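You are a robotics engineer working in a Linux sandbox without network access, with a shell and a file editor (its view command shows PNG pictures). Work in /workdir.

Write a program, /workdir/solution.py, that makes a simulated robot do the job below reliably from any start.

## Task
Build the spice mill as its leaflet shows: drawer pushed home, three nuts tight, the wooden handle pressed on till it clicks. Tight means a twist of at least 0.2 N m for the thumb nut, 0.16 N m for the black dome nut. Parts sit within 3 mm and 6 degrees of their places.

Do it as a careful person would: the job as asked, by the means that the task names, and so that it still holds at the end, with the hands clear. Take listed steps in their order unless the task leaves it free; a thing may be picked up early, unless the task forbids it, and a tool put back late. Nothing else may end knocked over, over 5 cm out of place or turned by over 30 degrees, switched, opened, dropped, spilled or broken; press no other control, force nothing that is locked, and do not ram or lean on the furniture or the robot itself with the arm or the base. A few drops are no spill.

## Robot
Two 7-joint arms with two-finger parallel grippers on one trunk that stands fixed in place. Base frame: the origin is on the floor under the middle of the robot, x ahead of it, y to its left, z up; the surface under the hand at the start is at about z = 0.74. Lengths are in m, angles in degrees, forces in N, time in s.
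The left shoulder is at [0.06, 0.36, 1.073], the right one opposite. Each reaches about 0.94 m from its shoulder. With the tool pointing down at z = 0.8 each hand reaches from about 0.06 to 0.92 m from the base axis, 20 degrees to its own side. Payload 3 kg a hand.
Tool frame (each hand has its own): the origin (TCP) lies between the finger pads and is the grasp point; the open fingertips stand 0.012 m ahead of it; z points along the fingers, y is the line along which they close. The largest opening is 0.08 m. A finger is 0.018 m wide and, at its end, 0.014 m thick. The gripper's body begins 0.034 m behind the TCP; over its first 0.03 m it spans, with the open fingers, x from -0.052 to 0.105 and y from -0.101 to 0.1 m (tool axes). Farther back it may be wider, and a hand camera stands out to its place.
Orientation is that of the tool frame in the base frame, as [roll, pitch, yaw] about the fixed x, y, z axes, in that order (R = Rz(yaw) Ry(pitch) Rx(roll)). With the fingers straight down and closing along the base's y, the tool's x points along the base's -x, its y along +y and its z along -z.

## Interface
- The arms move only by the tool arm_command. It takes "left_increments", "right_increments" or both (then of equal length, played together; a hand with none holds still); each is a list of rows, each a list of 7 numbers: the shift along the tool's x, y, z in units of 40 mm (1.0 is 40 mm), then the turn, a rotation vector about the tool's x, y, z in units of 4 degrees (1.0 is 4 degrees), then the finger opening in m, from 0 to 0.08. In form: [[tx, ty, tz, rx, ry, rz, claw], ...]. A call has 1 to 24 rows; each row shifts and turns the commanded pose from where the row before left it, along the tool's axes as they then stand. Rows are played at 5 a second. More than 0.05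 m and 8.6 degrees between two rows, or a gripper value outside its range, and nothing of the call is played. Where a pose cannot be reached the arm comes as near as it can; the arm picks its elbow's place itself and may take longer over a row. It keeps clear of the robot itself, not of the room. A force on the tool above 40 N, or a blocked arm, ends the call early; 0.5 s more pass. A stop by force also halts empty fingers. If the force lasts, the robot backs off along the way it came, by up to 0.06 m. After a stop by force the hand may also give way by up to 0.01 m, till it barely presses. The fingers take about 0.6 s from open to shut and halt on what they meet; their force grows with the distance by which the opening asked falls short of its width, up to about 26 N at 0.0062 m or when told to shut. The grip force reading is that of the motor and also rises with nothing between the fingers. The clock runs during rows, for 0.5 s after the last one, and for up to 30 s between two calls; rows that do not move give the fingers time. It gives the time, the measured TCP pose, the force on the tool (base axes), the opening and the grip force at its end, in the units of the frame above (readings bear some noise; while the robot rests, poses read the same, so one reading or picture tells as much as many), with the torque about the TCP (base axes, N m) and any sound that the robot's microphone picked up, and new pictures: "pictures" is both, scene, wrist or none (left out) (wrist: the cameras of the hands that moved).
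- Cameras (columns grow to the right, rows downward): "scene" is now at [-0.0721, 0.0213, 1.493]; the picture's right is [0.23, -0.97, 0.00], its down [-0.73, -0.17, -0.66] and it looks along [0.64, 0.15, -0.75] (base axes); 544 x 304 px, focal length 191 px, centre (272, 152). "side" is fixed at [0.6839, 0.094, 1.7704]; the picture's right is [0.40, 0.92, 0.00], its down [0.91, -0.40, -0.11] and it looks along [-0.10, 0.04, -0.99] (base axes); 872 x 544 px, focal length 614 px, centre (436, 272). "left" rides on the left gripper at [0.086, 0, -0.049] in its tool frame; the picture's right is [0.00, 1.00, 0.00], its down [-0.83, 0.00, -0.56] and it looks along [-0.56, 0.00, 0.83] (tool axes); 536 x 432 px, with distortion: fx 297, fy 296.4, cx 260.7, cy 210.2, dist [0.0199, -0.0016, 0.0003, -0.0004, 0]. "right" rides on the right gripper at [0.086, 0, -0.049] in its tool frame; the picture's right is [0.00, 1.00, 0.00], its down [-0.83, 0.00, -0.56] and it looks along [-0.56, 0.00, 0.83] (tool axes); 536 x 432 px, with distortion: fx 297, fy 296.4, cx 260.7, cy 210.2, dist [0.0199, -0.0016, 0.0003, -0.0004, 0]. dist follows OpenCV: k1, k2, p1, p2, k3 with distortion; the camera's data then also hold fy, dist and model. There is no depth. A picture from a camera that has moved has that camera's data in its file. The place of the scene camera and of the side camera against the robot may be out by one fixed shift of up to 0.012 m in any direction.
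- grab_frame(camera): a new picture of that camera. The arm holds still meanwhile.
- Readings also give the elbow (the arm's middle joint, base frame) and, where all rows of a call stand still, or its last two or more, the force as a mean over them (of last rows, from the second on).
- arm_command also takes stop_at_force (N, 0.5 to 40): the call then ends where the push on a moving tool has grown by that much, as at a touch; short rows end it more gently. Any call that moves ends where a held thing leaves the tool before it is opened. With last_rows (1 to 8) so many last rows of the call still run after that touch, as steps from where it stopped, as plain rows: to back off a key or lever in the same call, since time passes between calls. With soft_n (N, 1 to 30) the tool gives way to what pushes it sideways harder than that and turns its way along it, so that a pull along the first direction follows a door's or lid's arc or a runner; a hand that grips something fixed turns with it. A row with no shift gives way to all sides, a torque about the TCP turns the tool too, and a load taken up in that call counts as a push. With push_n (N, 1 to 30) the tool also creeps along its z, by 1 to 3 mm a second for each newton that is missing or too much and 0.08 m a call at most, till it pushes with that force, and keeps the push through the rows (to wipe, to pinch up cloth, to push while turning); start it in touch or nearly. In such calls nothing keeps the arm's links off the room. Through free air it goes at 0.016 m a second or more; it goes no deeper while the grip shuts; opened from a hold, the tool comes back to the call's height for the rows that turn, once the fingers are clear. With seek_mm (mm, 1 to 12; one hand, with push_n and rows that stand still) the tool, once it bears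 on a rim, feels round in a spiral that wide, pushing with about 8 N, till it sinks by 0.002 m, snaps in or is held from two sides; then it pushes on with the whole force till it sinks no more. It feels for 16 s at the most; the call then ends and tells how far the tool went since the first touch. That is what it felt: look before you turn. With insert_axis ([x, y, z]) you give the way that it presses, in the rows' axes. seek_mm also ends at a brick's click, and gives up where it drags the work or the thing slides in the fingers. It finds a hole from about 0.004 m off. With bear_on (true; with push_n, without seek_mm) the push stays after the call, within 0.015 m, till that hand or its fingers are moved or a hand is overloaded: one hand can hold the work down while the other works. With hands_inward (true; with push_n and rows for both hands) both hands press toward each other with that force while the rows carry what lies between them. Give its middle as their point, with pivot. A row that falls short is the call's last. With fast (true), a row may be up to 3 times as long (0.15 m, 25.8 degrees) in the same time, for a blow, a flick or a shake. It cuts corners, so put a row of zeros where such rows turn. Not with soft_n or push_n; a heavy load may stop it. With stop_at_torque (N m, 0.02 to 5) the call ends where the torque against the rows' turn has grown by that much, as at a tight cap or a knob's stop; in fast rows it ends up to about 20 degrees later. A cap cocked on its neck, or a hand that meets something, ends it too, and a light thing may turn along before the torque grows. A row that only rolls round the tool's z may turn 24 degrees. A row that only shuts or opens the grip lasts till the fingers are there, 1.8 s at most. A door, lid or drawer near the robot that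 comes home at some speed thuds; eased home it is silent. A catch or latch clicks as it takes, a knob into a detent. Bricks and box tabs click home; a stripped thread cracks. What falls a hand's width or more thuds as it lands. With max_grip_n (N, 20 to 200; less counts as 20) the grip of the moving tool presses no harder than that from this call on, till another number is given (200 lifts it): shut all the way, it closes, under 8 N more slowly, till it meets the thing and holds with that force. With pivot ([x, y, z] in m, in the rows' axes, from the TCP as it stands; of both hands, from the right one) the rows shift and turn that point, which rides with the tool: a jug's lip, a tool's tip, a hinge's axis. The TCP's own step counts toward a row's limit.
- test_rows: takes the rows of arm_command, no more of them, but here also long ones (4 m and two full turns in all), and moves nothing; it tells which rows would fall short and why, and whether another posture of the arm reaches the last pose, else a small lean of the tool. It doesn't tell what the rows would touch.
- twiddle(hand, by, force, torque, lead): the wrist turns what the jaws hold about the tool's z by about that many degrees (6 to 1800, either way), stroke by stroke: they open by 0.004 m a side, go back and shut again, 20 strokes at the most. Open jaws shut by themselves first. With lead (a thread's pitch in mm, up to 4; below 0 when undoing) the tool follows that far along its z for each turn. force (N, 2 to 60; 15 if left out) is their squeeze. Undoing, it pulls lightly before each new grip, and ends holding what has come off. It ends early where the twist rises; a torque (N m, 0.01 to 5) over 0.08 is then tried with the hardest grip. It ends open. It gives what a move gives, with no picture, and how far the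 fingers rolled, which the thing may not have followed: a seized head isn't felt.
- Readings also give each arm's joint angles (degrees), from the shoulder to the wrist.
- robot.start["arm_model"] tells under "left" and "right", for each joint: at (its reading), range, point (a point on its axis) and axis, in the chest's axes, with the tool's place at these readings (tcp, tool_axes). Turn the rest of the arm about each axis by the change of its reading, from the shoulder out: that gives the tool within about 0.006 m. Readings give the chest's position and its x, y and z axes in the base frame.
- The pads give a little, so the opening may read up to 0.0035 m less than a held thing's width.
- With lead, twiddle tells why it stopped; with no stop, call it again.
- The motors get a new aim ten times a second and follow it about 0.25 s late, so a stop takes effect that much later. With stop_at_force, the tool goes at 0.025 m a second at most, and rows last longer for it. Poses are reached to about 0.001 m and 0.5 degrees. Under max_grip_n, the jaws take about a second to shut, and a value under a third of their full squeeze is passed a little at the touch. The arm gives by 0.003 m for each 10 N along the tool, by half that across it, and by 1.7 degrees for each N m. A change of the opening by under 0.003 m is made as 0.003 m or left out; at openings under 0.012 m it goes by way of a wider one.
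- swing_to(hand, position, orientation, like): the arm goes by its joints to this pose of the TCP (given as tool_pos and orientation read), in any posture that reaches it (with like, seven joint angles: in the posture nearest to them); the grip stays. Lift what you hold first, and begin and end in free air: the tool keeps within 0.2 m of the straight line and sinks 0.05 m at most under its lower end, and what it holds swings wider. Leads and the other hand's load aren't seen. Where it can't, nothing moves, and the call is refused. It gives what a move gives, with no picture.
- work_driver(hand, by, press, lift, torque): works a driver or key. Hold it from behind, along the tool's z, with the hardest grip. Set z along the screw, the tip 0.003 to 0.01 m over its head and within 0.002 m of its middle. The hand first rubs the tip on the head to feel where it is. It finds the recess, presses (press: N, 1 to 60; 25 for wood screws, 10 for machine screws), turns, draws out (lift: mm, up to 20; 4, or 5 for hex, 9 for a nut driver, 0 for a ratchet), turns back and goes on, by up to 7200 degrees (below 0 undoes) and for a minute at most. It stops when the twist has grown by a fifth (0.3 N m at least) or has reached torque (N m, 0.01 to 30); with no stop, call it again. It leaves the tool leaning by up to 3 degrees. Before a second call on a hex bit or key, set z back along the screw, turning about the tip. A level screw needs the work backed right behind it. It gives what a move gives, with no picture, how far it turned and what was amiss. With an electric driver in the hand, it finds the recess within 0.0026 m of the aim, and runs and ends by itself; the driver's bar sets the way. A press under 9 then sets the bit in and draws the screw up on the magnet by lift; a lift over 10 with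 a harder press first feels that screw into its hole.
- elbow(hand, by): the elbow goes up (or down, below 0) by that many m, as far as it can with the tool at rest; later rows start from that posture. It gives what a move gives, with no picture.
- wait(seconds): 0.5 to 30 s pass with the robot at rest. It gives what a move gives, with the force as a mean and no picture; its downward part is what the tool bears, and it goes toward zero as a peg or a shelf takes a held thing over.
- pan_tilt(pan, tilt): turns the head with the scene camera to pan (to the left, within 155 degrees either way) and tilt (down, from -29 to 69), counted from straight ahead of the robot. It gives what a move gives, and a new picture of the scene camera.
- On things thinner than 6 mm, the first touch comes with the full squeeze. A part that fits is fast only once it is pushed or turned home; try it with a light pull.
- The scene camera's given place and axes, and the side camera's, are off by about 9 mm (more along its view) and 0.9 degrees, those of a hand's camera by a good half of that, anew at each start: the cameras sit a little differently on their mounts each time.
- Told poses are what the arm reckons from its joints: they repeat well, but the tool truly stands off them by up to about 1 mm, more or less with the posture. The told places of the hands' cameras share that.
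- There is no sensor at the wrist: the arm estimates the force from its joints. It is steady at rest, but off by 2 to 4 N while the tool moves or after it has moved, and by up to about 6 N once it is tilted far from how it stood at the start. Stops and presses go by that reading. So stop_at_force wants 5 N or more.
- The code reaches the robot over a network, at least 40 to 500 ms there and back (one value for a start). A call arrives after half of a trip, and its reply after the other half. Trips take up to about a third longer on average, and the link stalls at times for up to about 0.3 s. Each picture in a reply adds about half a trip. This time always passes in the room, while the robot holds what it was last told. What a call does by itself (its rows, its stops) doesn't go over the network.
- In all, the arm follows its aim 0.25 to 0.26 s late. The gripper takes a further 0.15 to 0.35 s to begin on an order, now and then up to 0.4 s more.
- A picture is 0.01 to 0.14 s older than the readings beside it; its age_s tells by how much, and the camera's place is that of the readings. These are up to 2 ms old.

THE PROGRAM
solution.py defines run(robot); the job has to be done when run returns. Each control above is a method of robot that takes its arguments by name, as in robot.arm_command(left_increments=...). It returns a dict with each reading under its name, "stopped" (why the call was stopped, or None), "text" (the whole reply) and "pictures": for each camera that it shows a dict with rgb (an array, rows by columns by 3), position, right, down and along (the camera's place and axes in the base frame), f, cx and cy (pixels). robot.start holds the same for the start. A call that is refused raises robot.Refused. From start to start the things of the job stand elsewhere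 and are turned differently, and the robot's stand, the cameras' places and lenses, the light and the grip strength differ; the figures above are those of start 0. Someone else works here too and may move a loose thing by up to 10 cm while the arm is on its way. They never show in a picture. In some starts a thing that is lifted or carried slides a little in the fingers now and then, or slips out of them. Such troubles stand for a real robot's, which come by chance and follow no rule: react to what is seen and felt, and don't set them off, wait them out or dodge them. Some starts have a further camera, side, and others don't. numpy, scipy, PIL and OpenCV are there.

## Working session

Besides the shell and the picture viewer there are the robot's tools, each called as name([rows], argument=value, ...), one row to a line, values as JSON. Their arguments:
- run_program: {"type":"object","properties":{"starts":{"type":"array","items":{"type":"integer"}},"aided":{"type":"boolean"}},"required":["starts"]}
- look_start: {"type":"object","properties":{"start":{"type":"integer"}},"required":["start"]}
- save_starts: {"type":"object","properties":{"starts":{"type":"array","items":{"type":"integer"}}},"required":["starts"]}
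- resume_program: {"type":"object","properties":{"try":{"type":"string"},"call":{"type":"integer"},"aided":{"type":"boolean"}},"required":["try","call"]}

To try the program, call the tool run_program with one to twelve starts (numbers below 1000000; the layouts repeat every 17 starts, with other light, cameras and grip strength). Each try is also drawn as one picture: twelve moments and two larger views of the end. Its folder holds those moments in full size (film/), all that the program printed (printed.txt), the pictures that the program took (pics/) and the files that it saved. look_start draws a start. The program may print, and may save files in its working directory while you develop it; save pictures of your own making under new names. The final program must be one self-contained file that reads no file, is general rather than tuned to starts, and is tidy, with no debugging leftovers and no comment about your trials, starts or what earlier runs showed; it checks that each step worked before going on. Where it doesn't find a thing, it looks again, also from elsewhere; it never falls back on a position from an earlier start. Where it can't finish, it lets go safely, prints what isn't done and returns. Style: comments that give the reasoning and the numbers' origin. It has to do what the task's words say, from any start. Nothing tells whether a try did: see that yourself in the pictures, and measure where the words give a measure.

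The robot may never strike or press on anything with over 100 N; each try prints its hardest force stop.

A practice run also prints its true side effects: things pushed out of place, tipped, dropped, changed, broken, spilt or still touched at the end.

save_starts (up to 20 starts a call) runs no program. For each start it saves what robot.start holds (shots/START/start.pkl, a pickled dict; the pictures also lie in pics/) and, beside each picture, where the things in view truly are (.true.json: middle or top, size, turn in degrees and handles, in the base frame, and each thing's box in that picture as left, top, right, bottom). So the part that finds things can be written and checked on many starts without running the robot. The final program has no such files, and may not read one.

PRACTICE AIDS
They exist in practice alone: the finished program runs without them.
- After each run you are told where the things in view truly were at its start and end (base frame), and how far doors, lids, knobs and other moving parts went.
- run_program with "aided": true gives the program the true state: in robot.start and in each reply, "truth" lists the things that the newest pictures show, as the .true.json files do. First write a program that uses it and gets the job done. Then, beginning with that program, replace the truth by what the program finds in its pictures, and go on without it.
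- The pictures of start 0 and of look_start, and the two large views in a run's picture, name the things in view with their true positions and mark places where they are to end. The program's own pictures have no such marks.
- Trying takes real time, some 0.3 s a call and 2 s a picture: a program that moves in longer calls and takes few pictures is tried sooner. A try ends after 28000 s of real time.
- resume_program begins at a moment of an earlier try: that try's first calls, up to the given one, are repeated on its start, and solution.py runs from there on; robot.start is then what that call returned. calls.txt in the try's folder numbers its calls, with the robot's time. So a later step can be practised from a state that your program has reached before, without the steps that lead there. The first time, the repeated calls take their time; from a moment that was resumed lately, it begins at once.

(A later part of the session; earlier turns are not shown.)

```bash
cd /workdir; cat src/i_job*
```

```text
# ---------------------------------------------------------------------------
# Looking and handling.
# ---------------------------------------------------------------------------

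# The left camera's x and y, how far it looks up from straight down, and where to; the right one mirrors it.
SURVEY = [(0.34, 0.31, 8, 15), (0.44, 0.31, 12, 25), (0.52, 0.31, 26, 80), (0.56, 0.31, 14, 25), (0.65, 0.31, 28, 55),
          (0.65, 0.28, 34, 5), (0.63, 0.15, 40, 0), (0.63, 0.11, 26, -45), (0.55, 0.11, 18, -90), (0.46, 0.11, 18, -125),
          (0.42, 0.13, 15, -60)]


class Hands(Planner):
    def travel(self, arm, joints, goal):
        body = [PALM_POINTS, finger_points(arm.opening)]
        if arm.load:
            body.append(apply(inv(arm.grasp.pose), arm.load.shape.edges[:, :3]))
        relief, other = self.relief(), self.other_arm(arm)
        relief.rivals[arm] = other.bulk(other.joints)
        for _ in range(4):
            route = relief.route(arm, joints, goal, np.vstack(body))
            if route:
                break
            # The hand may stand too close to something for any swing, so it feels its way toward free air.
            arm.feel(shift(*0.03 * unit(MIDDLE + [0, 0, 0.45] - arm.tool[:3, 3])) @ arm.tool, 4 * MM, 10)
        else:
            raise Trouble(f"the {arm.side} arm finds no clear way")
        start, stops = route
        if apart(start, arm.tool) > MM:
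            arm.move(start)
        for k, (posture, tool) in enumerate(stops):
            if not k or tool is not stops[k - 1][1]:
                arm.swing(posture, tool)

    def park(self, arm):
        if apart(arm.tool, arm.park) > 0.01:
            self.travel(arm, arm.park_joints, arm.park)

    def go(self, way, alone=True):
        if not way:
            raise Trouble("no hand has room to get there")
        if alone:
            self.park(self.other_arm(way.arm))
        self.travel(way.arm, way.joints, way.hover)
        if not way.arm.load:
            way.arm.grip(way.opening)
        return way.arm

    def glance(self, tools):
        """The view, in a list, from whichever of these poses a hand gets to most easily; no view if it gets to none."""
        relief = self.relief()
        way = cheapest(relief.way(arm, [tool], 0.08) for tool in tools for arm in self.arms)
        return [self.go(way).look()] if way else []

    def scan(self):
        """Pictures of the whole table by both hand cameras, from other places after each failure."""
        views, aside = [], 0.02 * np.sin(2.4 * self.failures)
        for arm in self.arms:
            self.park(self.other_arm(arm))
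            own, relief = [], self.relief()
            for x, y, lean, heading in SURVEY:
                camera = shift(x + aside, y * arm.outward, 1.11) @ rz(heading * arm.outward + 500 * aside) @ ry(-lean)
                way = relief.way(arm, [camera @ DOWN @ rz(90) @ inv(CAMERA)], 0.08)
                if way:
                    own.append(self.go(way).look())
            if arm.cast is None:
                calibrate(arm, own)
            views += own
        return views

    def measure(self, things, views, doubt, frame=None):
        """Fits things to the views as one; returns whether they are borne out there."""
        before = [thing.pose for thing in things]
        fit(things, views, doubt, self.others(*things), frame)
        seen = evidence(things, views, self.others(*things), 0.5) > CONVINCING
        for thing, T in zip(things, before):
            thing.pose = thing.pose if seen else T
        return seen

    def survey(self):
        """Keeps what is still where it was, finds what is not, and maps the rest."""
        views = self.scan()
        finder, held = Finder(views, self.rests, self.table), [arm.load for arm in self.arms if arm.load]
        # What may have tumbled is found afresh, and now and then all is, but for what is stuck on the mill, where the finder does not look.
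        self.things = [thing for thing in self.things
                       if (self.failures % 3 < 2 and thing.kind not in self.upset or thing.middle[2] > TABLE + 0.06)
                       and self.measure([thing], nearest_views(views, thing), thing.doubt)]
        if not (self.mill and self.measure(self.mill, nearest_views(views, self.mill[0]), self.mill[0].doubt)):
            self.find_mill(finder)
        for kind in KINDS.values():
            for _ in range(kind.count - sum(thing.kind is kind for thing in self.others() + held)):
                self.things += filter(None, [finder.find(kind, self.others())])
        self.check_last(finder)
        self.table, self.scenery = scenery(views, self.others())
        if len(self.mill) == 1:
            self.find_opening(views)

    def check_last(self, finder):
        """The part fitted last may have come off again; then it shows better on the table than on the mill."""
        last = self.mill[-1]
        stray = len(self.mill) > 1 and finder.find(last.kind, self.others())
        if stray:
            on_mill, on_table = (evidence([thing], nearest_views(finder.views, thing), self.others(last)) for thing in (last, stray))
            if on_table > on_mill:
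                self.mill.pop()
                self.things.append(stray)

    def find_mill(self, finder):
        case = finder.find(KINDS["case"], self.things)
        if not case:
            raise Trouble("the case is not in sight")
        if self.mill and case.pose[:3, 0] @ self.case[:3, 0] < 0:   # it is taken not to have been turned about
            case.pose = case.pose @ rz(180)
        self.mill = [case] + [Thing(part.kind, case.pose @ inv(self.case) @ part.pose) for part in self.mill[1:]]

    def find_opening(self, views):
        """Turns the case's +x to its open end.  Where the views show neither end well, a hand goes to look at one."""
        ends = self.case @ rz([0, 180])
        for lean in 48, 40, 55, 33:
            votes = np.array([openness(end, views, self.things) for end in ends])
            if np.ptp(votes) > 1:
                self.mill[0].pose = ends[votes.argmax()]
                return
            cameras = [(end, end @ mm(72, 0, 24) @ rz(aside) @ ry(lean) @ mm(z=260) @ DOWN) for end in ends for aside in (-25, 0, 25)]
            views = views + self.glance(camera @ rz(spin) @ inv(CAMERA) for end, camera in cameras for spin in (0, 90, 180, 270)
                                        if not hidden(apply(end, END_WALL), camera[:3, 3], self.things).any())
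        raise Trouble("the case's open end is not in sight")

    def measure_mill(self, views, *held):
        """An arm misjudges its own height by up to 1 mm, so to each view the mill may stand a little high or low."""
        level = shift(z=TABLE - self.case[2, 3])
        for part in self.mill:
            part.pose = level @ part.pose
        self.things += held   # what the hand holds hides a piece of the mill
        seen = self.measure(self.mill, views, (2, 2, 0.8, 0, 0, 1.5))
        self.things = [thing for thing in self.things if thing not in held]
        if not seen:
            raise Trouble("the mill is not where it was")

    def examine(self, part):
        """Close looks from three sides tell in which of several ways a part lies."""
        views, rests, others = [], self.rests(part.kind), self.others(part)
        for headings in HEADINGS.reshape(3, -1)[:, 2:6]:
            views += self.glance(shift(*part.middle) @ rz(heading) @ ry(lean) @ DOWN @ mm(z=-100) for heading in headings for lean in (0, 30, 50))
        place = min((part.pose @ inv(rest) for rest in rests), key=tilt_of)
        guesses = [guess for rest in rests for guess in swivelled(Thing(part.kind, shift(*place[:2, 3], TABLE) @ rz(yaw_of(place)) @ rest))]
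        for guess in guesses:
            fit([guess], views, 1.3 * guess.doubt, others)
        part.pose = max(part, *guesses, key=lambda guess: evidence([guess], views, others, 0.5)).pose
        if not self.measure([part], views, part.doubt):
            raise Trouble(f"the {part.name} is not where it was")

    def take(self, part, grasp, way):
        """Looks at the part from close by, grips it and checks the grip by its width."""
        arm, held = self.go(way), inv(part.pose) @ way.tool
        if not self.measure([part], [arm.look()], np.where(np.isin(np.arange(6), (0, 1, 5)), 1.5, 0.3) * part.doubt):
            raise Trouble(f"the {part.name} is not where it was")
        tool = part.pose @ held
        self.touched = part.kind
        self.used.append(grasp)
        arm.exit = grasp.opening, tool @ HOVER
        arm.move(tool @ mm(z=-40))
        if arm.feel(tool, 3 * MM, 8) > 2.5 * MM and arm.feel(tool, 2 * MM, 10) > 2.5 * MM:
            raise Trouble(f"the fingers met something on their way to the {part.name}")
        if abs(arm.grip(0) - grasp.width + MM) > 2.5 * MM:
            raise Trouble(f"the fingers closed to {arm.opening / MM:.1f} mm, which is not the {part.name}'s width")
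        self.things.remove(part)
        arm.load, arm.grasp, arm.exit = part, grasp, None
        arm.move(mm(z=20) @ arm.tool, 6 * MM)
        return arm

    @staticmethod
    def let_go(arm):
        """Opens the fingers a little and draws them back along themselves."""
        arm.load, arm.exit = None, (arm.grasp.opening, arm.tool @ HOVER)
        arm.leave()

    def set_down(self, arm, places):
        """Puts what the hand holds on the table, at the first of the places that it can reach."""
        part, relief = arm.load, self.relief()
        way = next(filter(None, (self.to_goal(relief, arm, [(T, 0) for T in poses], arm.grasp, LIFT) for poses in places)), None)
        self.go(way)
        arm.feel(mm(z=-1) @ way.tool)
        part.pose = way.tool @ inv(arm.grasp.pose)
        self.things.append(part)
        self.let_go(arm)
        if not self.measure([part], [arm.look()], (4, 4, 0, 0, 0, part.doubt[5])):
            raise Trouble(f"the {part.name} is not where it was put")

    def set_aside(self, part, helps=lambda: True):
        """Moves a part to a place where that helps, if there is one; returns whether it did."""
        start = part.pose
        for poses in self.spare_places(part) if self.can_take(part) else ():
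            goals = []
            for part.pose in poses:
                goals += [(part.pose, 0)] if helps() else []
            part.pose = start
            plan = self.transfer(part, goals, LIFT)
            if plan:
                self.set_down(self.take(part, *plan), [[T for T, _ in goals]])
                return True
        return False

    def turn_over(self, nut):
        """Passes a nut that stands on its head from one hand to the other, which faces it with its fingers crosswise."""
        relief, upright = self.relief(nut), nut.kind.grasps[0]
        plans = [(grasp, self.to_part(relief, arm, nut, grasp)) for grasp in UPTURNED_PINCHES for arm in self.arms]
        giver = self.take(nut, *min(plans, key=lambda plan: plan[0].cost + plan[1].cost if plan[1] else np.inf))
        taker, offers = self.other_arm(giver), shift(*MIDDLE) @ shift(z=0.28) @ rx(90 * giver.outward) @ rz(HEADINGS)
        self.go(cheapest(relief.way(giver, [tool @ HOVER, tool], giver.grasp.opening) for tool in offers))
        giver.move(giver.tool @ inv(HOVER))
        relief.rivals[taker] = giver.bulk(giver.joints)
        way = cheapest(relief.way(taker, [tool @ HOVER, tool], upright.opening, hand=False)
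                       for tool in giver.tool @ inv(giver.grasp.pose) @ rz([90, 270]) @ upright.pose)
        self.go(way, alone=False).exit = upright.opening, way.hover
        taker.move(way.tool @ mm(z=-25))
        if taker.feel(way.tool, 3 * MM, 8) > 3 * MM or abs(taker.grip(0) - upright.width + MM) > 2.5 * MM:
            raise Trouble("the hands did not meet at the nut")
        taker.load, taker.grasp, taker.exit = nut, upright, None
        self.let_go(giver)
        self.set_down(taker, self.spare_places(nut))

    def fetch(self, step):
        """Takes a part of the step's kind.  One that no hand can bring straight to the mill
        is first put down where a hand can, and parts that are in the way are set aside."""
        for _ in range(4):
            parts, (goals, back) = self.loose(step.kind.name), self.goals(step)
            for part in parts:
                if len({round(tilt_of(rest)) for rest in self.rests(part.kind)}) > 1 and part.middle[2] < TABLE + 0.06:
                    self.examine(part)
                if tilt_of(part.pose) > 160:
                    self.turn_over(part)
                plan = self.transfer(part, goals, back, step.swivel)
                if plan:
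                    return self.take(part, *plan)
            if not parts:
                # Only the crank is long and light enough to lie on a small part and hide it.
                any(self.set_aside(crank) for crank in self.loose("crank") if crank.middle[2] > TABLE + 14 * MM)
                raise Trouble(f"no {step.kind.name} is in sight")
            near = sorted((thing for thing in self.things if thing.kind.grasps and thing is not part),
                          key=lambda thing: apart(thing.pose, part.pose))[:3]
            if not (self.set_aside(part, lambda: self.transfer(part, goals, back, step.swivel))
                    or any(self.set_aside(thing, lambda: self.can_take(part)) for thing in near
                           if not self.can_take(part) and self.can_take(part, thing))):
                break
        raise Trouble(f"no hand can get at the {step.kind.name}")

    def insert(self, arm, step):
        """Brings the held part to the mill, sees where both are, and feels the part in."""
        part, (goals, back) = arm.load, self.goals(step)
        way = self.to_goal(self.relief(), arm, goals, arm.grasp, back, step.swivel)
        if not way:
            raise Trouble(f"there is no room to fit the {part.name}")
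        base = self.fitted(step.on)
        goal = inv(base.pose) @ way.tool @ inv(arm.grasp.pose)
        self.go(way)
        view = arm.look()
        part.pose = arm.tool @ inv(arm.grasp.pose)
        self.measure_mill([view], part)
        # The pads fix the part along their closing line; it can only have slid between them, or drooped, the more the
        # farther from its middle it is held.  A view from the side tells little along the line of sight, which is x here.
        droop = 1.5 + norm(part.middle[:2] - arm.tool[:2, 3]) / (25 * MM)
        trust = 1 if view.eye[2] > part.middle[2] + 0.03 else 0.35
        fit([part], [view], (2 * trust, 0.3, 2, 0.3, droop * trust, 0.3), self.mill, arm.tool @ ry(30))
        if base.name == "crank":   # from the side its droop shows well, but not its heading
            fit([base], [view], (0.3, 0.3, 1.5, 1, 4, 0.7), [part, *self.others(base)], base.pose)
        held, part.pose = inv(part.pose) @ arm.tool, base.pose @ goal
        arm.exit = arm.grasp.opening, shift(*back + 6 * MM * unit(back)) @ part.pose @ held
        self.feel_in(arm, step, part.pose, held, back)
        self.mill.append(part)
        self.let_go(arm)

    def feel_in(self, arm, step, goal, held, back):
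        """Presses the part toward its goal; where it meets a rim, tries again a little to one side or turned."""
        outward, sideways = unit(back), self.case[:3, 1]

        def aim(angle, gap):
            return shift(*MM * nudge @ [np.cross(sideways, outward), sideways] + gap * outward) @ goal @ rz(angle) @ held

        def swivel(end, gap):
            if end != angle:
                arm.rows([arm.tool, *aim(np.linspace(angle, end, 2 + int(abs(end - angle) / 4)), gap)])
            return end

        def press():
            arm.feel(aim(angle, -1.5 * MM))
            return (arm.tool - aim(angle, 0))[:3, 3] @ outward

        tries, angle, gap, least = [(np.zeros(2), step.sweeps[0])], 0, norm(back) + 2 * MM, np.inf
        while tries:
            nudge, (first, last) = tries.pop(0)
            arm.move(aim(angle, gap + 3 * MM), 8 * MM)
            angle = swivel(first, gap + 3 * MM)
            gap = press()
            if first != last and 3 * MM < gap < norm(back) - 5 * MM:
                angle = swivel(last, gap - 1.5 * MM)   # which makes the arm bear on it with 5 N
                gap = press()
            if gap < step.sunk:
                swivel(0 if first != last else angle, 0.5 * MM)
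                return
            arm.move(shift(*3 * MM * outward) @ arm.tool, 4 * MM)
            if gap < least - 4 * MM:   # it has met a deeper rim, and the search begins anew from here
                least, tries = gap, list(product([nudge, *nudge + step.nudges], step.sweeps))[1:]
        raise Trouble(f"the {step.kind.name} does not go on")
```

```bash
cd /workdir; cat src/a_head.py src/j_build.py
```

```text
"""Builds the spice mill in the twelve steps of its leaflet.

The hand cameras survey the table, which calibrates them, shows the parts and
gives a map of all else that stands there.  Each part is then looked at from
close by, gripped, measured in the fingers, lowered onto the mill by feel and
looked at again.  A step that fails is begun anew from a fresh look.
"""
from functools import cached_property, lru_cache, wraps
from itertools import product

import cv2
import numpy as np
from numpy.linalg import inv, norm
from scipy.optimize import least_squares
from scipy.spatial.transform import Rotation

MM = 0.001
TABLE = 0.74   # as the task gives it; the survey measures it anew


class Trouble(Exception):
    """A step went otherwise than planned."""


class Refusal(Trouble):
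    """The robot would not make a move."""


# ---------------------------------------------------------------------------
# The job.  Each piece of work may be begun anew after a failure: it first
# looks at how far things have got.
# ---------------------------------------------------------------------------

ATTEMPTS = 6
THREAD = 2160            # the nuts take six turns of 1 mm
ARM_OF_CRANK = 0.0835    # from the spindle to the pin


class Builder(Hands):
    near = None    # the arm that has just let go of a part on the mill
    finished = 0   # how many pieces of work on that part are done

    def inspect(self, arm, step):
        """Looks at the mill; returns how far the step's part is from its seat, in mm along the seat's axes."""
        view, part = arm.look(), self.fitted(step.kind.name)
        self.measure_mill([view])
        if not self.measure([part], [view], step.slack, part.pose):
            raise Trouble(f"the {part.name} does not show on the mill")
        return (inv(self.fitted(step.on).pose @ step.seat) @ part.pose)[:3, 3] / MM

    def settle_case(self):
        """Moves the case if the drawer or the hands lack room where it stands."""
        for _ in range(3):
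            move = self.case_move()
            if not move:
                return
            self.move_case(*move)

    def move_case(self, grasp, way, path):
        arm = self.go(way)
        arm.grip(0)
        self.measure_mill([arm.look()])
        tool = self.case @ grasp.pose
        arm.exit = 0, tool @ HOVER
        arm.move(tool @ mm(z=-20))
        if arm.feel(tool) > 2 * MM or abs(arm.grip(0.08) - grasp.width) > 4 * MM:
            raise Trouble("the fingers found no hold in the case")
        # One run of rows that ends as high as it began, since the arm sags under the case.
        stops = [tool, *(T @ grasp.pose for T in path)]
        stopped = arm.rows([tool] + [T for a, b in zip(stops, stops[1:]) for T in steps_to(a, b, 6 * MM)] + stops[-1:] * 2)
        self.mill[0].pose = arm.tool @ inv(grasp.pose) if stopped else path[-1]
        arm.exit = 0, arm.tool @ HOVER
        arm.leave()
        if stopped:
            raise Trouble(f"the case did not get to its place: {stopped}")
        self.measure_mill([arm.look()])

    def push_drawer(self, step):
        drawer = self.fitted("drawer")
        knob = (inv(self.case) @ drawer.pose @ mm(64.5))[0, 3] / MM
        way = self.to_knob(self.relief(drawer), knob)
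        arm = self.go(way)
        start, end = (inv(self.case) @ T for T in (way.hover @ inv(HOVER), way.tool))
        for pushes in range(4):
            # From in front a picture gives the drawer's depth to 3 mm only, so the push goes on till it
            # is stopped, or else so far beyond home that the case slides.
            if self.inspect(arm, step)[0] < 4 and pushes:
                drawer.pose = self.case @ step.seat
                return
            arm.exit = 0, self.case @ start @ HOVER
            arm.move(self.case @ start)
            arm.exit = 0, self.case @ end @ HOVER
            drawer.pose = self.case @ shift(max(0, arm.feel(self.case @ mm(-3.5) @ end, 3 * MM, 15) - 5 * MM)) @ step.seat
            arm.move(shift(*6 * MM * self.case[:3, 0]) @ arm.tool)
            arm.leave()
        raise Trouble("the drawer is not home")

    def screw(self, way, step, tighten, alone=True):
        """Sets the fingers round a nut, has it tightened, and checks that it is at its seat."""
        arm, nut, grasp = self.go(way, alone), self.fitted(step.kind.name), KINDS["nut"].grasps[0]
        held = inv(self.case @ step.seat) @ way.tool
        self.inspect(arm, step)
        tool = self.case @ mm(z=max(0, THREAD - nut.turned) / 360) @ step.seat @ held
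        arm.exit = grasp.opening, tool @ HOVER
        arm.move(tool @ mm(z=-30))
        if arm.feel(tool, 3 * MM, 8) > 3 * MM:
            raise Trouble(f"the fingers met something on their way to the {nut.name}")
        tight = tighten(arm, nut)
        nut.pose = self.case @ step.seat
        arm.exit = grasp.opening, arm.tool @ HOVER
        arm.leave()
        height = self.inspect(arm, step)[2]   # good to about 1.5 mm
        if height > 2.5 or not tight:
            nut.turned = min(nut.turned, THREAD - 360 * np.clip(height, 0, 6))
            raise Trouble(f"the {nut.name} is not tight on its seat")
        nut.pose = self.case @ step.seat
        return arm

    @staticmethod
    def wind_back(arm):
        """Rolls the open fingers back for strokes of half a turn.  As the last joint nears an end of its range the arm
        swings its elbow sideways, so the strokes are laid toward the end at which it goes inward, away from any wall."""
        arm.grip(KINDS["nut"].grasps[0].opening)
        back = arm.signs[6] * (arm.joints[6] - JOINT_RANGE[6].mean()) + 85 + 50 * arm.outward
        arm.rows(arm.tool @ rz(np.linspace(0, -back, 2 + int(abs(back) / 8))))

    def spin(self, arm, nut, till=THREAD + 900):
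        """Spins a nut on till it has made so many degrees in all, or is tight; returns whether it is.
        The wrist's feeling is rough, so a twist that rises before the thread's end has to do so thrice."""
        stalls = 0
        for _ in range(10):
            if nut.turned > till - 20:
                break
            self.wind_back(arm)
            # 0.3 N m is half as much again as a thumb nut needs, for the same reason.
            stopped = arm.call("twiddle", hand=arm.side, by=min(1080, till - nut.turned), lead=1, force=30, torque=0.3)
            nut.turned += arm.reading["fingers rolled"]
            if stopped and "twist" not in stopped:
                raise Trouble(f"the hand was stopped while turning the {nut.name}: {stopped}")
            stalls = stalls + 1 if stopped and arm.reading["fingers rolled"] < 40 else 0
            if stopped and nut.turned > THREAD - 80 or stalls == 3:
                return True
        return False

    def tighten_nut(self, step):
        self.screw(self.to_nut(self.relief(self.fitted("nut")), self.case @ step.seat, self.arms), step, self.spin)

    @property
    def crank_heading(self):
        return yaw_of(inv(self.case) @ self.fitted("crank").pose)

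    def see_crank(self, arm):
        view, crank = arm.look(), self.fitted("crank")
        self.measure_mill([view])
        handle = [part for part in self.mill if part.name == "handle"]
        if not self.measure([crank, *handle], [view], CRANK_SLACK, crank.pose):
            raise Trouble("the crank does not show on the mill")

    def tighten_dome(self, step):
        """The spindle turns freely, so one hand holds the crank back while the other turns the nut."""
        def plan():
            return self.to_fork(self.relief(self.fitted("crank"), self.fitted("dome")), self.case @ mm(z=133) @ rz(self.crank_heading))

        if not plan():
            costs = [(cost + abs(wrap(heading - self.crank_heading)) / 20, heading) for heading, cost in self.crank_headings()]
            self.aim_crank(step, min(costs, default=(0, 0))[1])
        _, fork, way = plan() or (0, None, None)
        holder = self.go(fork)
        holder.exit = fork.opening, fork.tool @ mm(z=-60)
        holder.move(fork.tool @ mm(z=-30))
        if holder.feel(fork.tool, 3 * MM, 8) > 4 * MM:
            raise Trouble("the fingers met the crank's end")
        self.park(self.screw(way, step, self.wrench, alone=False))
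        holder.leave()

    def wrench(self, arm, nut):
        """Quick strokes overshoot and could force the spindle's square round in the crank.  So the dome nut's last
        half turn is made in small steps, and the twist is read from the crank's push on the hand that holds it."""
        def twist():
            return ARM_OF_CRANK * np.dot(arm.reading[self.other_arm(arm).side + "_mean force"], self.fitted("crank").pose[:3, 1])

        self.spin(arm, nut, THREAD - 120)
        arm.call("wait", seconds=1)
        zero, felt, stroke_end = twist(), 0, nut.turned
        for _ in range(60):
            if nut.turned >= stroke_end:
                self.wind_back(arm)
                arm.grip(0)
                stroke_end += 170
            # Once seated, the twist grows by 0.0125 N m a degree.
            angle = 12 if felt < 0.05 else 4
            end = arm.tool @ mm(z=angle / 360) @ rz(angle)
            arm.rows([arm.tool, *steps_to(arm.tool, end, MM), *[end] * 4])
            nut.turned, felt = nut.turned + angle, abs(twist() - zero)
            if felt > 0.23:
                # Turning back takes the spindle's square to the middle of its play in the crank.
                arm.rows(arm.tool @ rz(np.linspace(0, -10, 6)))
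                return True
        return False

    def aim_crank(self, step, aim=0):
        """Turns the crank to the drawer's end, or some other heading, by its hub and the dome nut together, which loosens nothing."""
        for _ in range(3):
            crank, off = self.fitted("crank"), wrap(self.crank_heading - aim)
            relief = self.relief(crank, self.fitted("dome"))
            grasps = [mm(z=133) @ fingertips(6, spin=spin) for spin in (0, 90, 180, 270)]
            paths = [self.case @ rz(aim + np.linspace(off, 0, 5)) @ grasp for grasp in grasps]
            way = cheapest(relief.way(arm, [path[0] @ HOVER, *path, path[-1] @ HOVER], 0.038, tool=path[0]) for arm in self.arms for path in paths)
            arm = self.go(way)
            grasp = inv(self.case @ rz(aim + off)) @ way.tool
            self.see_crank(arm)
            if abs(wrap(self.crank_heading - aim)) < 2:
                return
            start, end = self.case @ rz([self.crank_heading, aim]) @ grasp
            arm.exit = way.opening, start @ HOVER
            arm.move(start @ mm(z=-30))
            if arm.feel(start, 3 * MM, 8) > 2.5 * MM or abs(arm.grip(0) - 0.0245) > 3 * MM:
                raise Trouble("the fingers did not close on the crank's hub")
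            arm.exit = way.opening, end @ HOVER
            arm.move(end)
            crank.pose = self.case @ mm(z=133) @ rz(aim)
            arm.leave()
            self.see_crank(arm)
            if abs(wrap(self.crank_heading - aim)) < 3:
                return
        raise Trouble("the crank does not stay where it is turned")

    def press_handle(self, step):
        """Presses with shut fingertips.  The crank gives by 4 degrees till it lies on the thumb nut, and the
        handle clicks only when it stands along its pin, so the tips go with it and then feel to either side."""
        if any(arm.heard for arm in self.arms):
            return
        handle, crank = self.fitted("handle"), self.fitted("crank")
        relief = self.relief(handle, crank)
        tools = crank.pose @ step.leave @ rz(HEADINGS) @ fingertips(36)
        way = cheapest(relief.way(arm, [tool @ HOVER, tool @ mm(z=10)], 0, tool=tool) for arm in self.arms for tool in tools)
        arm = self.go(way)
        held = inv(crank.pose) @ way.tool
        self.see_crank(arm)
        self.check(step, arm)
        level = self.case @ mm(z=133) @ rz(self.crank_heading)
        bent = level @ mm(z=5) @ ry(4) @ mm(z=-5) @ held
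        arm.exit = 0, level @ held @ HOVER
        arm.move(level @ held @ mm(z=-8))
        arm.rows([arm.tool, level @ held, *steps_to(level @ held, bent @ mm(z=2), 2 * MM)])
        for force, x, y in (26, 0, 0), (30, 1.5, 0), (30, -1.5, 0), (30, 0, 1.5), (30, 0, -1.5):
            aside = shift(*level[:3, :3] @ [x * MM, y * MM, 0]) @ arm.tool
            if not arm.heard:
                arm.rows([arm.tool, *[aside] * 12, *[arm.tool] * 2], push_n=force)
        arm.line(level @ held @ mm(z=-12), 3 * MM)   # the arm's give comes off this way back
        arm.leave()
        if not arm.heard:
            raise Trouble("the handle has not clicked")

    def check(self, step, arm=None):
        """Sees that the part went as far as it should.  If not, it counts as loose again."""
        arm = arm or self.near or self.go(self.to_nut(self.relief(), self.case @ mm(z=175), self.arms))
        part, off = self.fitted(step.kind.name), self.inspect(arm, step) - (inv(step.seat) @ step.leave)[:3, 3] / MM
        if off[2] > 2.5 + step.slack[2]:
            self.things.append(self.mill.pop())
            raise Trouble(f"the {part.name} stands {off[2]:.0f} mm too high")
        if part.name in ("crank", "dome"):
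            self.see_crank(arm)
        elif part.name != "drawer":   # its seat places it more truly than a picture can
            part.pose = self.fitted(step.on).pose @ step.leave

    def build(self, step):
        self.near = None
        if len(self.mill) < STEPS.index(step) + 2:
            if step.kind.name == "drawer":
                self.settle_case()
            elif step.kind.name == "handle":
                self.aim_crank(step)
            self.near, self.finished = self.fetch(step), 0
            self.arms[0].heard = self.arms[1].heard = False
            self.insert(self.near, step)
        works = {"drawer": [self.check, self.push_drawer], "nut": [self.check, self.tighten_nut],
                 "dome": [self.check, self.tighten_dome], "handle": [self.press_handle, self.aim_crank]}
        for work in works.get(step.kind.name, [self.check])[self.finished:]:
            work(step)
            self.finished += 1

    def recover(self):
        """Backs out, sees afresh where everything is, and empties the hands."""
        for arm in self.arms:
            arm.leave()
        self.survey()
        for arm in self.arms:
            if arm.load:
                self.set_down(arm, self.spare_places(arm.load))

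    def persist(self, step):
        for self.failures in range(ATTEMPTS):
            try:
                if self.failures or not self.mill:
                    self.recover()
                self.build(step)
                return True
            except Trouble as trouble:
                print(f"Attempt {self.failures + 1} at the {step.kind.name} failed: {trouble}.")
                self.upset |= {step.kind, self.touched}
        return False

    def rest(self):
        for arm in self.arms:
            try:
                arm.leave()
                if arm.load:
                    self.set_down(arm, self.spare_places(arm.load))
                self.park(arm)
            except Trouble as trouble:
                print(f"The {arm.side} arm stays where it is: {trouble}.")


def run(robot):
    builder, left = Builder(robot), list(STEPS)
    while left and builder.persist(left[0]):
        left.pop(0)
    builder.rest()
    print("Not done: " + ", ".join(step.kind.name for step in left) if left else "The mill is built.")
```

```bash
cd /workdir; cat src/h_plan.py src/g_room.py
```

```text
# ---------------------------------------------------------------------------
# Planning: which hand takes a thing how, and where there is room for it.
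# ---------------------------------------------------------------------------

HOVER = mm(z=-75)   # from this far back the camera looks straight at the grasp point
LIFT = np.array([0, 0, 0.01])
HEADINGS = np.arange(0, 360, 15)
MIDDLE = np.array([0.5, 0.03, TABLE])   # where both arms reach easily

# The case is lifted from inside its recess, with the palm slanting between the posts.
CASE_GRASPS = [Grasp(fingertips(57.5, spin=spin), 15) for spin in (45, 135, 225, 315)]
CASE_FOOT = np.vstack([CASE.edges[CASE.edges[:, 2] == 0, :3], CASE.skin[::40, :3] * [1, 1, 0]])


def drawer_path(case):
    step = STEPS[0]
    return np.vstack([apply(case @ shift(*share * step.back) @ step.leave, DRAWER.edges[::3, :3]) for share in (0, 0.5, 1.2)])


def uncovered(relief, part):
    return relief.clears(skin_toward(part, part.middle + [0, 0, 9])[0], 0, -4)


class Planner:
    def __init__(self, robot):
        self.arms = [Arm(robot, side) for side in ("left", "right")]
        self.things = []   # what lies about
        self.mill = []     # the case and the parts that sit on it
        self.touched, self.upset = None, set()   # the kind of part last touched, and those that may have tumbled
        # Till the table has been seen, the arms keep high and hardly wider than they stand at first.
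        width = max(0.52, *(np.abs(arm.bulk(arm.joints)[:, 1]).max() + 0.06 for arm in self.arms)) + 0.04
        wide = np.abs(GRID.points(*np.indices(GRID.shape))[..., 1]) > width
        self.table, self.scenery = ~wide, np.where(wide, 2, CEILING - 0.02).astype(np.float32)
        self.failures, self.dice = 0, np.random.default_rng(0)
        self.used = []   # the grasps that have been made

    @property
    def case(self):
        return self.mill[0].pose

    def fitted(self, name):
        return [part for part in self.mill if part.name == name][-1]

    def loose(self, name):
        return [thing for thing in self.things if thing.name == name]

    def rests(self, kind):
        return kind.rests + kind.tumbles * (kind in self.upset)

    def others(self, *things):
        return [thing for thing in self.things + self.mill if thing not in things]

    def other_arm(self, arm):
        return self.arms[arm is self.arms[0]]

    def relief(self, *without):
        """After a failure, chance has a say in the costs, so that another way is tried."""
        return Relief(np.maximum(self.scenery, heights(self.others(*without), GRID)), self.arms,
                      lambda: self.failures * self.dice.random())

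    @staticmethod
    def to_part(relief, arm, part, grasp):
        tools = part.pose @ part.kind.turns @ grasp.pose
        return cheapest(relief.way(arm, [tool @ HOVER, tool], grasp.opening) for tool in tools)

    @staticmethod
    def to_goal(relief, arm, goals, grasp, back, swivel=0):
        """The way in with the part, and out again without it.  `goals` are poses of the part with a cost each."""
        ways = []
        for goal, cost in goals:
            tool = goal @ grasp.pose
            entry = shift(*back + 12 * MM * unit(back)) @ tool
            above = [mm(z=150) @ entry] * int(back[2] < MM)   # the drawer would hide the case from the camera
            turned = [goal @ rz(share * swivel) @ grasp.pose for share in (1, 0, -1, 0) if swivel]
            ways.append(relief.way(arm, [*above, entry, tool, *turned, tool @ HOVER], grasp.opening, cost, tool))
        return cheapest(ways)

    def transfer(self, part, goals, back, swivel=0):
        """The cheapest grasp in which one hand can both take the part and bring it to a goal, with the way to the part."""
        relief, best = self.relief(part), (np.inf, None)
        if not uncovered(relief, part):
            return None
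        for grasp, arm in product(part.kind.grasps, self.arms):
            cost = grasp.cost + 0.5 * self.failures * self.used.count(grasp)
            there = cost < best[0] and (grasp.firm or back is LIFT) and self.to_part(relief, arm, part, grasp)
            on = there and cost + there.cost < best[0] and self.to_goal(relief, arm, goals, grasp, back, swivel)
            if on and cost + there.cost + on.cost < best[0]:
                best = cost + there.cost + on.cost, (grasp, there)
        return best[1]

    def goals(self, step):
        """The poses in which a part may be left on the mill, and the way back from them."""
        turns = [(turn, 0) for turn in step.kind.turns]
        if step.kind.name == "crank":
            turns = [(rz(heading), cost) for heading, cost in self.crank_headings()]
        base = self.fitted(step.on).pose
        return [(base @ step.leave @ turn, cost) for turn, cost in turns], base[:3, :3] @ step.back

    def spare_places(self, part):
        """Roomy patches of table that both hands reach, away from the mill; for each, the part's poses there."""
        free = np.uint8(self.table & (self.relief().top == 0))
        free[GRID.index(drawer_path(self.case))] = 0
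        room = cv2.distanceTransform(free, cv2.DIST_L2, 5) * GRID.cell - part.shape.radius
        points = GRID.points(*np.indices(GRID.shape))
        merit = (np.minimum(room, 0.05) + np.minimum(norm(points - self.case[:3, 3], axis=2), 0.18) / 2
                 - 0.6 * norm(points - MIDDLE, axis=2) ** 2 - (room < 0.01))
        spots = []
        while merit.max() > 0:
            spots.append(points[np.unravel_index(np.argmax(merit), GRID.shape)])
            merit[norm(points - spots[-1], axis=2) < 0.07] = 0
        steady = part.kind.rests[:1] + [rest for rest in part.kind.tumbles if not 5 < tilt_of(rest) < 45]
        return [shift(*spot) @ rz(HEADINGS[::2]) @ rest for rest in steady for spot in spots]

    def can_take(self, part, *without):
        relief = self.relief(part, *without)
        return uncovered(relief, part) and any(self.to_part(relief, arm, part, grasp) for grasp in part.kind.grasps for arm in self.arms)

    def to_nut(self, relief, nut, arms, hand=True):
        """Straight down onto a nut whose underside ends at this pose, with room to spin the hand."""
        grasp = KINDS["nut"].grasps[0]
        tools = nut @ rz(HEADINGS) @ grasp.pose
        if relief.tightness(tools[::2], grasp.opening) == np.inf:
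            return None
        return cheapest(relief.way(arm, [tool @ HOVER, tool], grasp.opening, hand=hand) for arm in arms for tool in tools[::2])

    def to_fork(self, relief, crank):
        """One hand's way to hold the crank's end between its fingers, lying level under the other, which turns the dome nut."""
        pairs = []
        for arm, lean in product(self.arms, (80, 70)):
            tool = crank @ mm(83.5, 0, -2) @ ry(lean) @ rz(180) @ DOWN @ mm(z=-7)
            fork = relief.way(arm, [mm(z=20) @ tool @ mm(z=-60), tool @ mm(z=-30), tool], 0.02, (80 - lean) / 20)
            if fork:
                other = self.other_arm(arm)
                parked, relief.rivals[other] = relief.rivals[other], arm.bulk(arm.follow(fork.joints, tool))
                turn = self.to_nut(relief, crank @ mm(z=10), [other], hand=False)
                relief.rivals[other] = parked
                pairs += [(fork.cost + turn.cost, fork, turn)] if turn else []
        return min(pairs, key=lambda pair: pair[0], default=None)

    def crank_headings(self, enough=24, swings=(-7, 7)):
        """Where the crank may point while the dome nut is tightened, with a cost: the nearer to
        the drawer's end the better, and it should not matter if it swings a little when let go."""
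        fitted_by_then = [thing for thing in self.things if thing.kind.grasps and thing.name != "handle"]
        relief, found = self.relief(*fitted_by_then, *(part for part in self.mill if part.name in ("crank", "dome"))), []
        for heading in sorted(wrap(HEADINGS), key=abs):
            crank = self.case @ mm(z=133) @ rz(heading)
            pair = len(found) < enough and self.to_fork(relief, crank)
            if pair:
                found.append((heading, pair[0] + abs(heading) / 60 + 2 * sum(not self.to_fork(relief, crank @ rz(swing)) for swing in swings)))
        return found

    def to_knob(self, relief, x):
        """The way for shut fingers to push the drawer's knob from x mm before the case's middle till it is home."""
        ways = []
        for arm, (lean, spin) in product(self.arms, ((-26, 180), (-21, 180), (52, 0))):
            lead = 12 * abs(np.sin(np.radians(lean))) + 9 * np.cos(np.radians(lean))   # of the fingertips' front corner
            start, end = (self.case @ fingertips(20, lean, at + lead, spin) for at in (x + 8, 94.5))
            ways.append(relief.way(arm, [start @ HOVER, start, end], 0, lean > 0))
        return cheapest(ways)

    def awkwardness(self, drawer):
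        """A cost for building the mill where the case now is; infinite if the drawer or the hands lack room."""
        if not self.relief(drawer, self.mill[0]).clears(drawer_path(self.case), 8, 4):
            return np.inf
        relief, (goals, back) = self.relief(drawer), self.goals(STEPS[0])
        ways = [self.to_knob(relief, 143), *(self.to_nut(relief, self.case @ mm(x, 0, 113), self.arms) for x in (64, -64)),
                cheapest(self.to_goal(relief, arm, goals, grasp, back) for grasp in drawer.kind.grasps for arm in self.arms)]
        headings = self.crank_headings(4, ()) if all(ways) else []
        if len(headings) < 2:
            return np.inf
        return sum(way.cost for way in ways) + min(cost for _, cost in headings) + 2 * (not self.transfer(drawer, goals, back))

    def hindered(self):
        """How many parts the growing mill would keep the hands from, each at its turn."""
        things, mill, count = self.things, self.mill, 0
        self.things, self.mill = list(things), list(mill)
        for step in STEPS:
            for part in self.loose(step.kind.name)[:1]:
                count += apart(part.pose, self.case) < 0.3 and not self.can_take(part) and self.can_take(part, *self.mill)
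                self.things.remove(part)
            self.mill.append(Thing(step.kind, self.fitted(step.on).pose @ step.seat))
        self.things, self.mill = things, mill
        return count

    def case_places(self, drawer):
        """Free places for the case with room for the drawer, the near and central ones first."""
        case, start, tried = self.mill[0], self.case, []
        places = np.array([shift(x, y, TABLE) @ rz(heading) for x, y, heading in
                           product(np.arange(0.36, 0.7, 0.015), np.arange(-0.18, 0.32, 0.015), HEADINGS)])
        for foot in CASE_FOOT[::12], CASE_FOOT:   # a few of its points sort out most places
            places = places[self.table[GRID.index(apply(places, foot))].all(1)]
            places = places[self.relief(case).clears(apply(places, foot), 12, -1)]
        places = places[self.relief(case, drawer).clears(apply(places, drawer_path(np.eye(4))[::5]), 10, 4)]
        turns = wrap(np.degrees(np.arctan2(places[:, 1, 0], places[:, 0, 0])) - yaw_of(start))
        costs = (norm(places[:, :3, 3] - start[:3, 3], axis=1) + 2 * norm(places[:, :3, 3] - MIDDLE, axis=1)) / 0.1 + np.abs(turns) / 60
        for place in places[np.argsort(costs)]:
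            if len(tried) < 60 and not any(apart(place, T) < 0.04 and angle_of(inv(place) @ T) < 20 for T in tried):
                tried.append(place)
        return tried

    def carry(self, goal):
        """A grasp of the case, the way to it, and the case's poses on its short, low way to the goal."""
        start, relief = self.case, self.relief(self.mill[0])
        path = np.array([between(start, goal, share) for share in np.linspace(0, 1, 25)])
        # The arm sags by 5 mm under the case's 17 N.
        path = [*shift(z=relief.grown(6)[GRID.index(apply(path, CASE_FOOT))].max() + 15 * MM) @ path[::4], goal]
        way = cheapest(relief.way(arm, [start @ grasp.pose @ HOVER, *np.array([start, *path]) @ grasp.pose], 0.016,
                                  tool=start @ grasp.pose) for arm in self.arms for grasp in CASE_GRASPS)
        return way and (Grasp(inv(start) @ way.tool, 15), way, path)

    def case_move(self):
        """How to carry the case to the best place for building; None if it stands there."""
        if not self.loose("drawer"):
            raise Trouble("the drawer is not in sight")
        drawer, case, start, best = self.loose("drawer")[0], self.mill[0], self.case, (np.inf, None)
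        for goal in [start, *self.case_places(drawer)]:
            # A move has its price, and the case may end a few degrees off, so there must be room for that too.
            cost = (goal is not start) * (9 + apart(goal, start) / 0.1)
            turns = (0,) if goal is start else (-3, 3)
            for turn in turns:
                case.pose = goal @ rz(turn)
                cost += self.awkwardness(drawer) / len(turns) if cost < best[0] else 0
            cost += 12 * self.hindered() if cost < best[0] else 0
            case.pose = start
            move = None if goal is start or cost >= best[0] else self.carry(goal)
            if cost < best[0] and (move or goal is start):
                best = cost, move
        if best[0] == np.inf:
            raise Trouble("there is no place for the case with room for the drawer")
        return best[1]
# ---------------------------------------------------------------------------
# The room, as a map of heights above the table.
# ---------------------------------------------------------------------------

GRID = Grid(*SURVEYED, 2 * MM)
CEILING = 0.27   # nothing on the table is taller; the hands start above this


def depths(view, views):
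    """For each pixel the depth at which its pattern matches that of two or more neighbouring views, else 0."""
    near = sorted(views, key=lambda other: apart(other.pose, view.pose) + 0.3 * norm(other.pose[:3, 2] - view.pose[:3, 2]))[1:6]
    best, found, half = np.ones_like(view.pattern), np.zeros_like(view.pattern), np.diag([0.5, 0.5, 1])
    for nearness in np.linspace(1 / 0.16, 1 / 0.6, 80):
        total = 0
        for other in near:
            T = inv(other.pose) @ view.pose
            homography = half @ other.lens @ (T[:3, :3] + np.outer(T[:3, 3], [0, 0, nearness])) @ inv(half @ view.lens)
            total = total + warp(other.pattern, homography, best.shape)
        match = blur(total * view.pattern, 5)
        found[match > best], best = 1 / nearness, np.maximum(match, best)
    return cv2.resize(cv2.erode(found, disc(4)), view.clear.shape[::-1], interpolation=cv2.INTER_NEAREST)


def scenery(views, things):
    """Where the table is, and the heights of all that is no part of the kit.
    The air is free wherever a camera saw through it, to the bare table or to a matched pattern."""
    known = cv2.dilate(np.uint8(heights(things, GRID) > 0), disc(10))
    bare, seen = (sum(view.from_above(getattr(view, mask), GRID).astype(int) for view in views) for mask in ("bare", "clear"))
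    # Patches of the table's colour on other things are small, and so are knots and the gaps between planks.
    table = np.uint8(bare > 0.5 * seen) | known
    for change, radius in (cv2.MORPH_OPEN, 4), (cv2.MORPH_CLOSE, 6), (cv2.MORPH_OPEN, 12):
        table = cv2.morphologyEx(table, change, disc(radius))
    labels = cv2.connectedComponents(table)[1]
    table = np.uint8(labels == np.bincount(labels[labels > 0]).argmax())
    top, points = np.full(GRID.shape, CEILING, np.float32), GRID.points(*np.indices(GRID.shape))
    for view in views:
        on_table = warp(table, inv(view.plane(GRID, TABLE)), view.clear.shape)
        free = depths(view, views) - 6 * MM if (view.clear > on_table).mean() > 0.2 else np.zeros(on_table.shape, "f")
        free = np.where(on_table, np.float32(cv2.erode(view.bare, disc(2))), free * view.clear)
        depth = np.float32((points - view.eye) @ view.pose[:3, 2])
        for z in np.arange(0, CEILING, 0.01):
            limit = view.from_above(free, GRID, TABLE + z, cv2.INTER_NEAREST)
            top[(limit > np.abs(depth + z * view.pose[2, 2])) & (top > z)] = z
    top[(table > 0) & (top < 0.05)] = 0
    top = cv2.dilate(top * (1 - known), disc(1)) * (1 - known)
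    top[:int(np.median(table.argmax(0))) + 12] = 0   # between the robot and the table
    top[:, table.sum(0) < 0.1 / GRID.cell] = 2       # beside the table there may be a wall
    return table > 0, top


class Way:
    """How an arm gets to work: it swings to `hover`, arriving in the posture `joints`, and goes on straight to `tool`."""

    def __init__(self, arm, joints, hover, tool, opening, cost):
        self.arm, self.joints, self.hover, self.tool, self.opening, self.cost = arm, joints, hover, tool, opening, cost


def cheapest(ways):
    return min(filter(None, ways), key=lambda way: way.cost, default=None)


class Relief:
    """Tests of what stays clear of the room and of the other arm.  Margins are in mm."""

    def __init__(self, top, arms, luck):
        top[0, np.abs(GRID.points(0, np.arange(GRID.shape[1]))[:, 1]) < 0.2] = 0.4   # the trunk
        self.top, self.luck = top, luck
        self.rivals = {arm: other.bulk(other.park_joints) for arm, other in (arms, arms[::-1])}

    @remembered
    def grown(self, margin):
        return cv2.dilate(self.top, disc(margin * MM / GRID.cell + 0.5))

    def clears(self, points, beside, above):
        return (points[..., 2] - TABLE - above * MM > self.grown(beside)[GRID.index(points)]).all(-1)

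    def clears_arm(self, arm, joints, hand=True, margin=20):
        balls = arm.balls(np.nan_to_num(joints))
        skin = (balls[..., None, :3] + balls[..., None, 3:] * COMPASS).reshape(len(joints), -1, 3)
        own, rival = (arm.bulk(np.nan_to_num(joints)) if hand else balls)[:, :, None], self.rivals[arm]
        gap = norm(own[..., :3] - rival[:, :3], axis=-1) - own[..., 3] - rival[:, 3]
        return np.isfinite(joints).all(1) & self.clears(skin, margin, margin / 2) & (gap > 0.75 * margin * MM).all((1, 2))

    def tightness(self, poses, opening):
        """A cost for how close the hand comes to things along the poses."""
        path = np.array([poses[0]] + [between(a, b, share) for a, b in zip(poses, poses[1:]) for share in (0.33, 0.67, 1)])
        tips, palm = (apply(path, points).reshape(-1, 3) for points in (finger_points(opening), PALM_POINTS))
        if not (self.clears(tips, 2, 0.3) and self.clears(palm, 4, 2.5)):
            return np.inf
        return np.dot([1.5, 1.5, 0.5], [not self.clears(*test) for test in ((tips, 6, 0.3), (palm, 10, 3), (palm, 20, 3))])

    def way(self, arm, poses, opening, cost=0.0, tool=None, hand=True):
        """The easiest way for an arm along the poses, or None.  It works at the last one, or else at `tool`."""
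        cost += self.tightness(poses, opening)
        joints = arm.postures(poses[0]) if cost < np.inf else []
        if not len(joints):
            return None
        far = ((joints - arm.joints) ** 2).sum(1) / 250 ** 2
        best = np.argsort(arm.strain(joints) + far)[:24]
        track = joints = joints[best]
        strain = np.zeros(len(joints))
        for T in poses:
            track = arm.follow(track, T)
            strain = np.where(self.clears_arm(arm, track, hand), np.maximum(strain, arm.strain(track)), np.inf)
            if strain.min() == np.inf:
                return None
        k = np.argmin(strain + far[best])
        return Way(arm, joints[k], poses[0], poses[-1] if tool is None else tool, opening, cost + strain[k] + far[best][k] + self.luck())

    def swings(self, arm, a, b, body, wary):
        """Whether the swing between two postures is clear.  Unless wary, it may leave a place tighter than the margins."""
        path = np.linspace(a, b, 50)
        if not (self.clears_arm(arm, path) if wary else self.clears_arm(arm, path[8:], margin=2)).all():
            return False
        tools = arm.frames(path)[-1]
        at = tools[:, :3, 3]
        # swing_to refuses to stray by 0.2 m from the straight line or to sink by 0.05 m.
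        return (norm(at - np.linspace(at[0], at[-1], 50), axis=1).max() < 0.17 and at[:, 2].min() > at[[0, -1], 2].min() - 0.04
                and self.clears(apply(tools, body), *((14, 12) if wary else (3, 3))).all())

    def route(self, arm, joints, goal, body):
        """The lowest clear way to a posture, if any: a pose to rise to, and the postures to swing through.
        Where no single swing is clear, a tree of swings is grown through random postures on the way."""
        starts, ends, dice = [(arm.joints, arm.tool)], [(joints, goal)], np.random.default_rng(0)
        for stops, z in product((starts, ends), (0.025, 0.025, 0.03, 0.04, 0.05, 0.06)):
            q, T = stops[-1]
            stops.append((arm.follow(q, shift(z=z) @ T), shift(z=z) @ T))
        ends[1:] = [(q, T) for q, T in ends[1:] if self.swings(arm, joints, q, body, False)]
        for wary in True, False:
            for (a, start), (b, end) in sorted(product(starts, ends), key=lambda pair: pair[0][1][2, 3] + pair[1][1][2, 3]):
                if self.swings(arm, a, b, body, wary):
                    return start, [(b, end), (joints, goal)]
            tree = [(start, [(a, start)]) for a, start in starts if np.isfinite(a).all()]
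            for breadth in np.linspace(0, 40, 400):
                q = arm.joints + dice.uniform(0.1, 0.9) * (joints - arm.joints) + dice.normal(0, breadth, 7)
                T = arm.frames(q)[-1]
                if arm.play(q).min() < 6 or q[3] < 42 or T[2, 2] > -0.3 or not self.swings(arm, q, q, body, True):
                    continue
                for start, stops in sorted(tree, key=lambda branch: norm(branch[1][-1][0] - q) + 60 * len(branch[1]))[:12]:
                    if self.swings(arm, stops[-1][0], q, body, wary):
                        for b, end in ends:
                            if self.swings(arm, b, q, body, wary):
                                return start, [*stops[1:], (q, T), (b, end), (joints, goal)]
                        tree.append((start, [*stops, (q, T)]))
                        break
        return None
```

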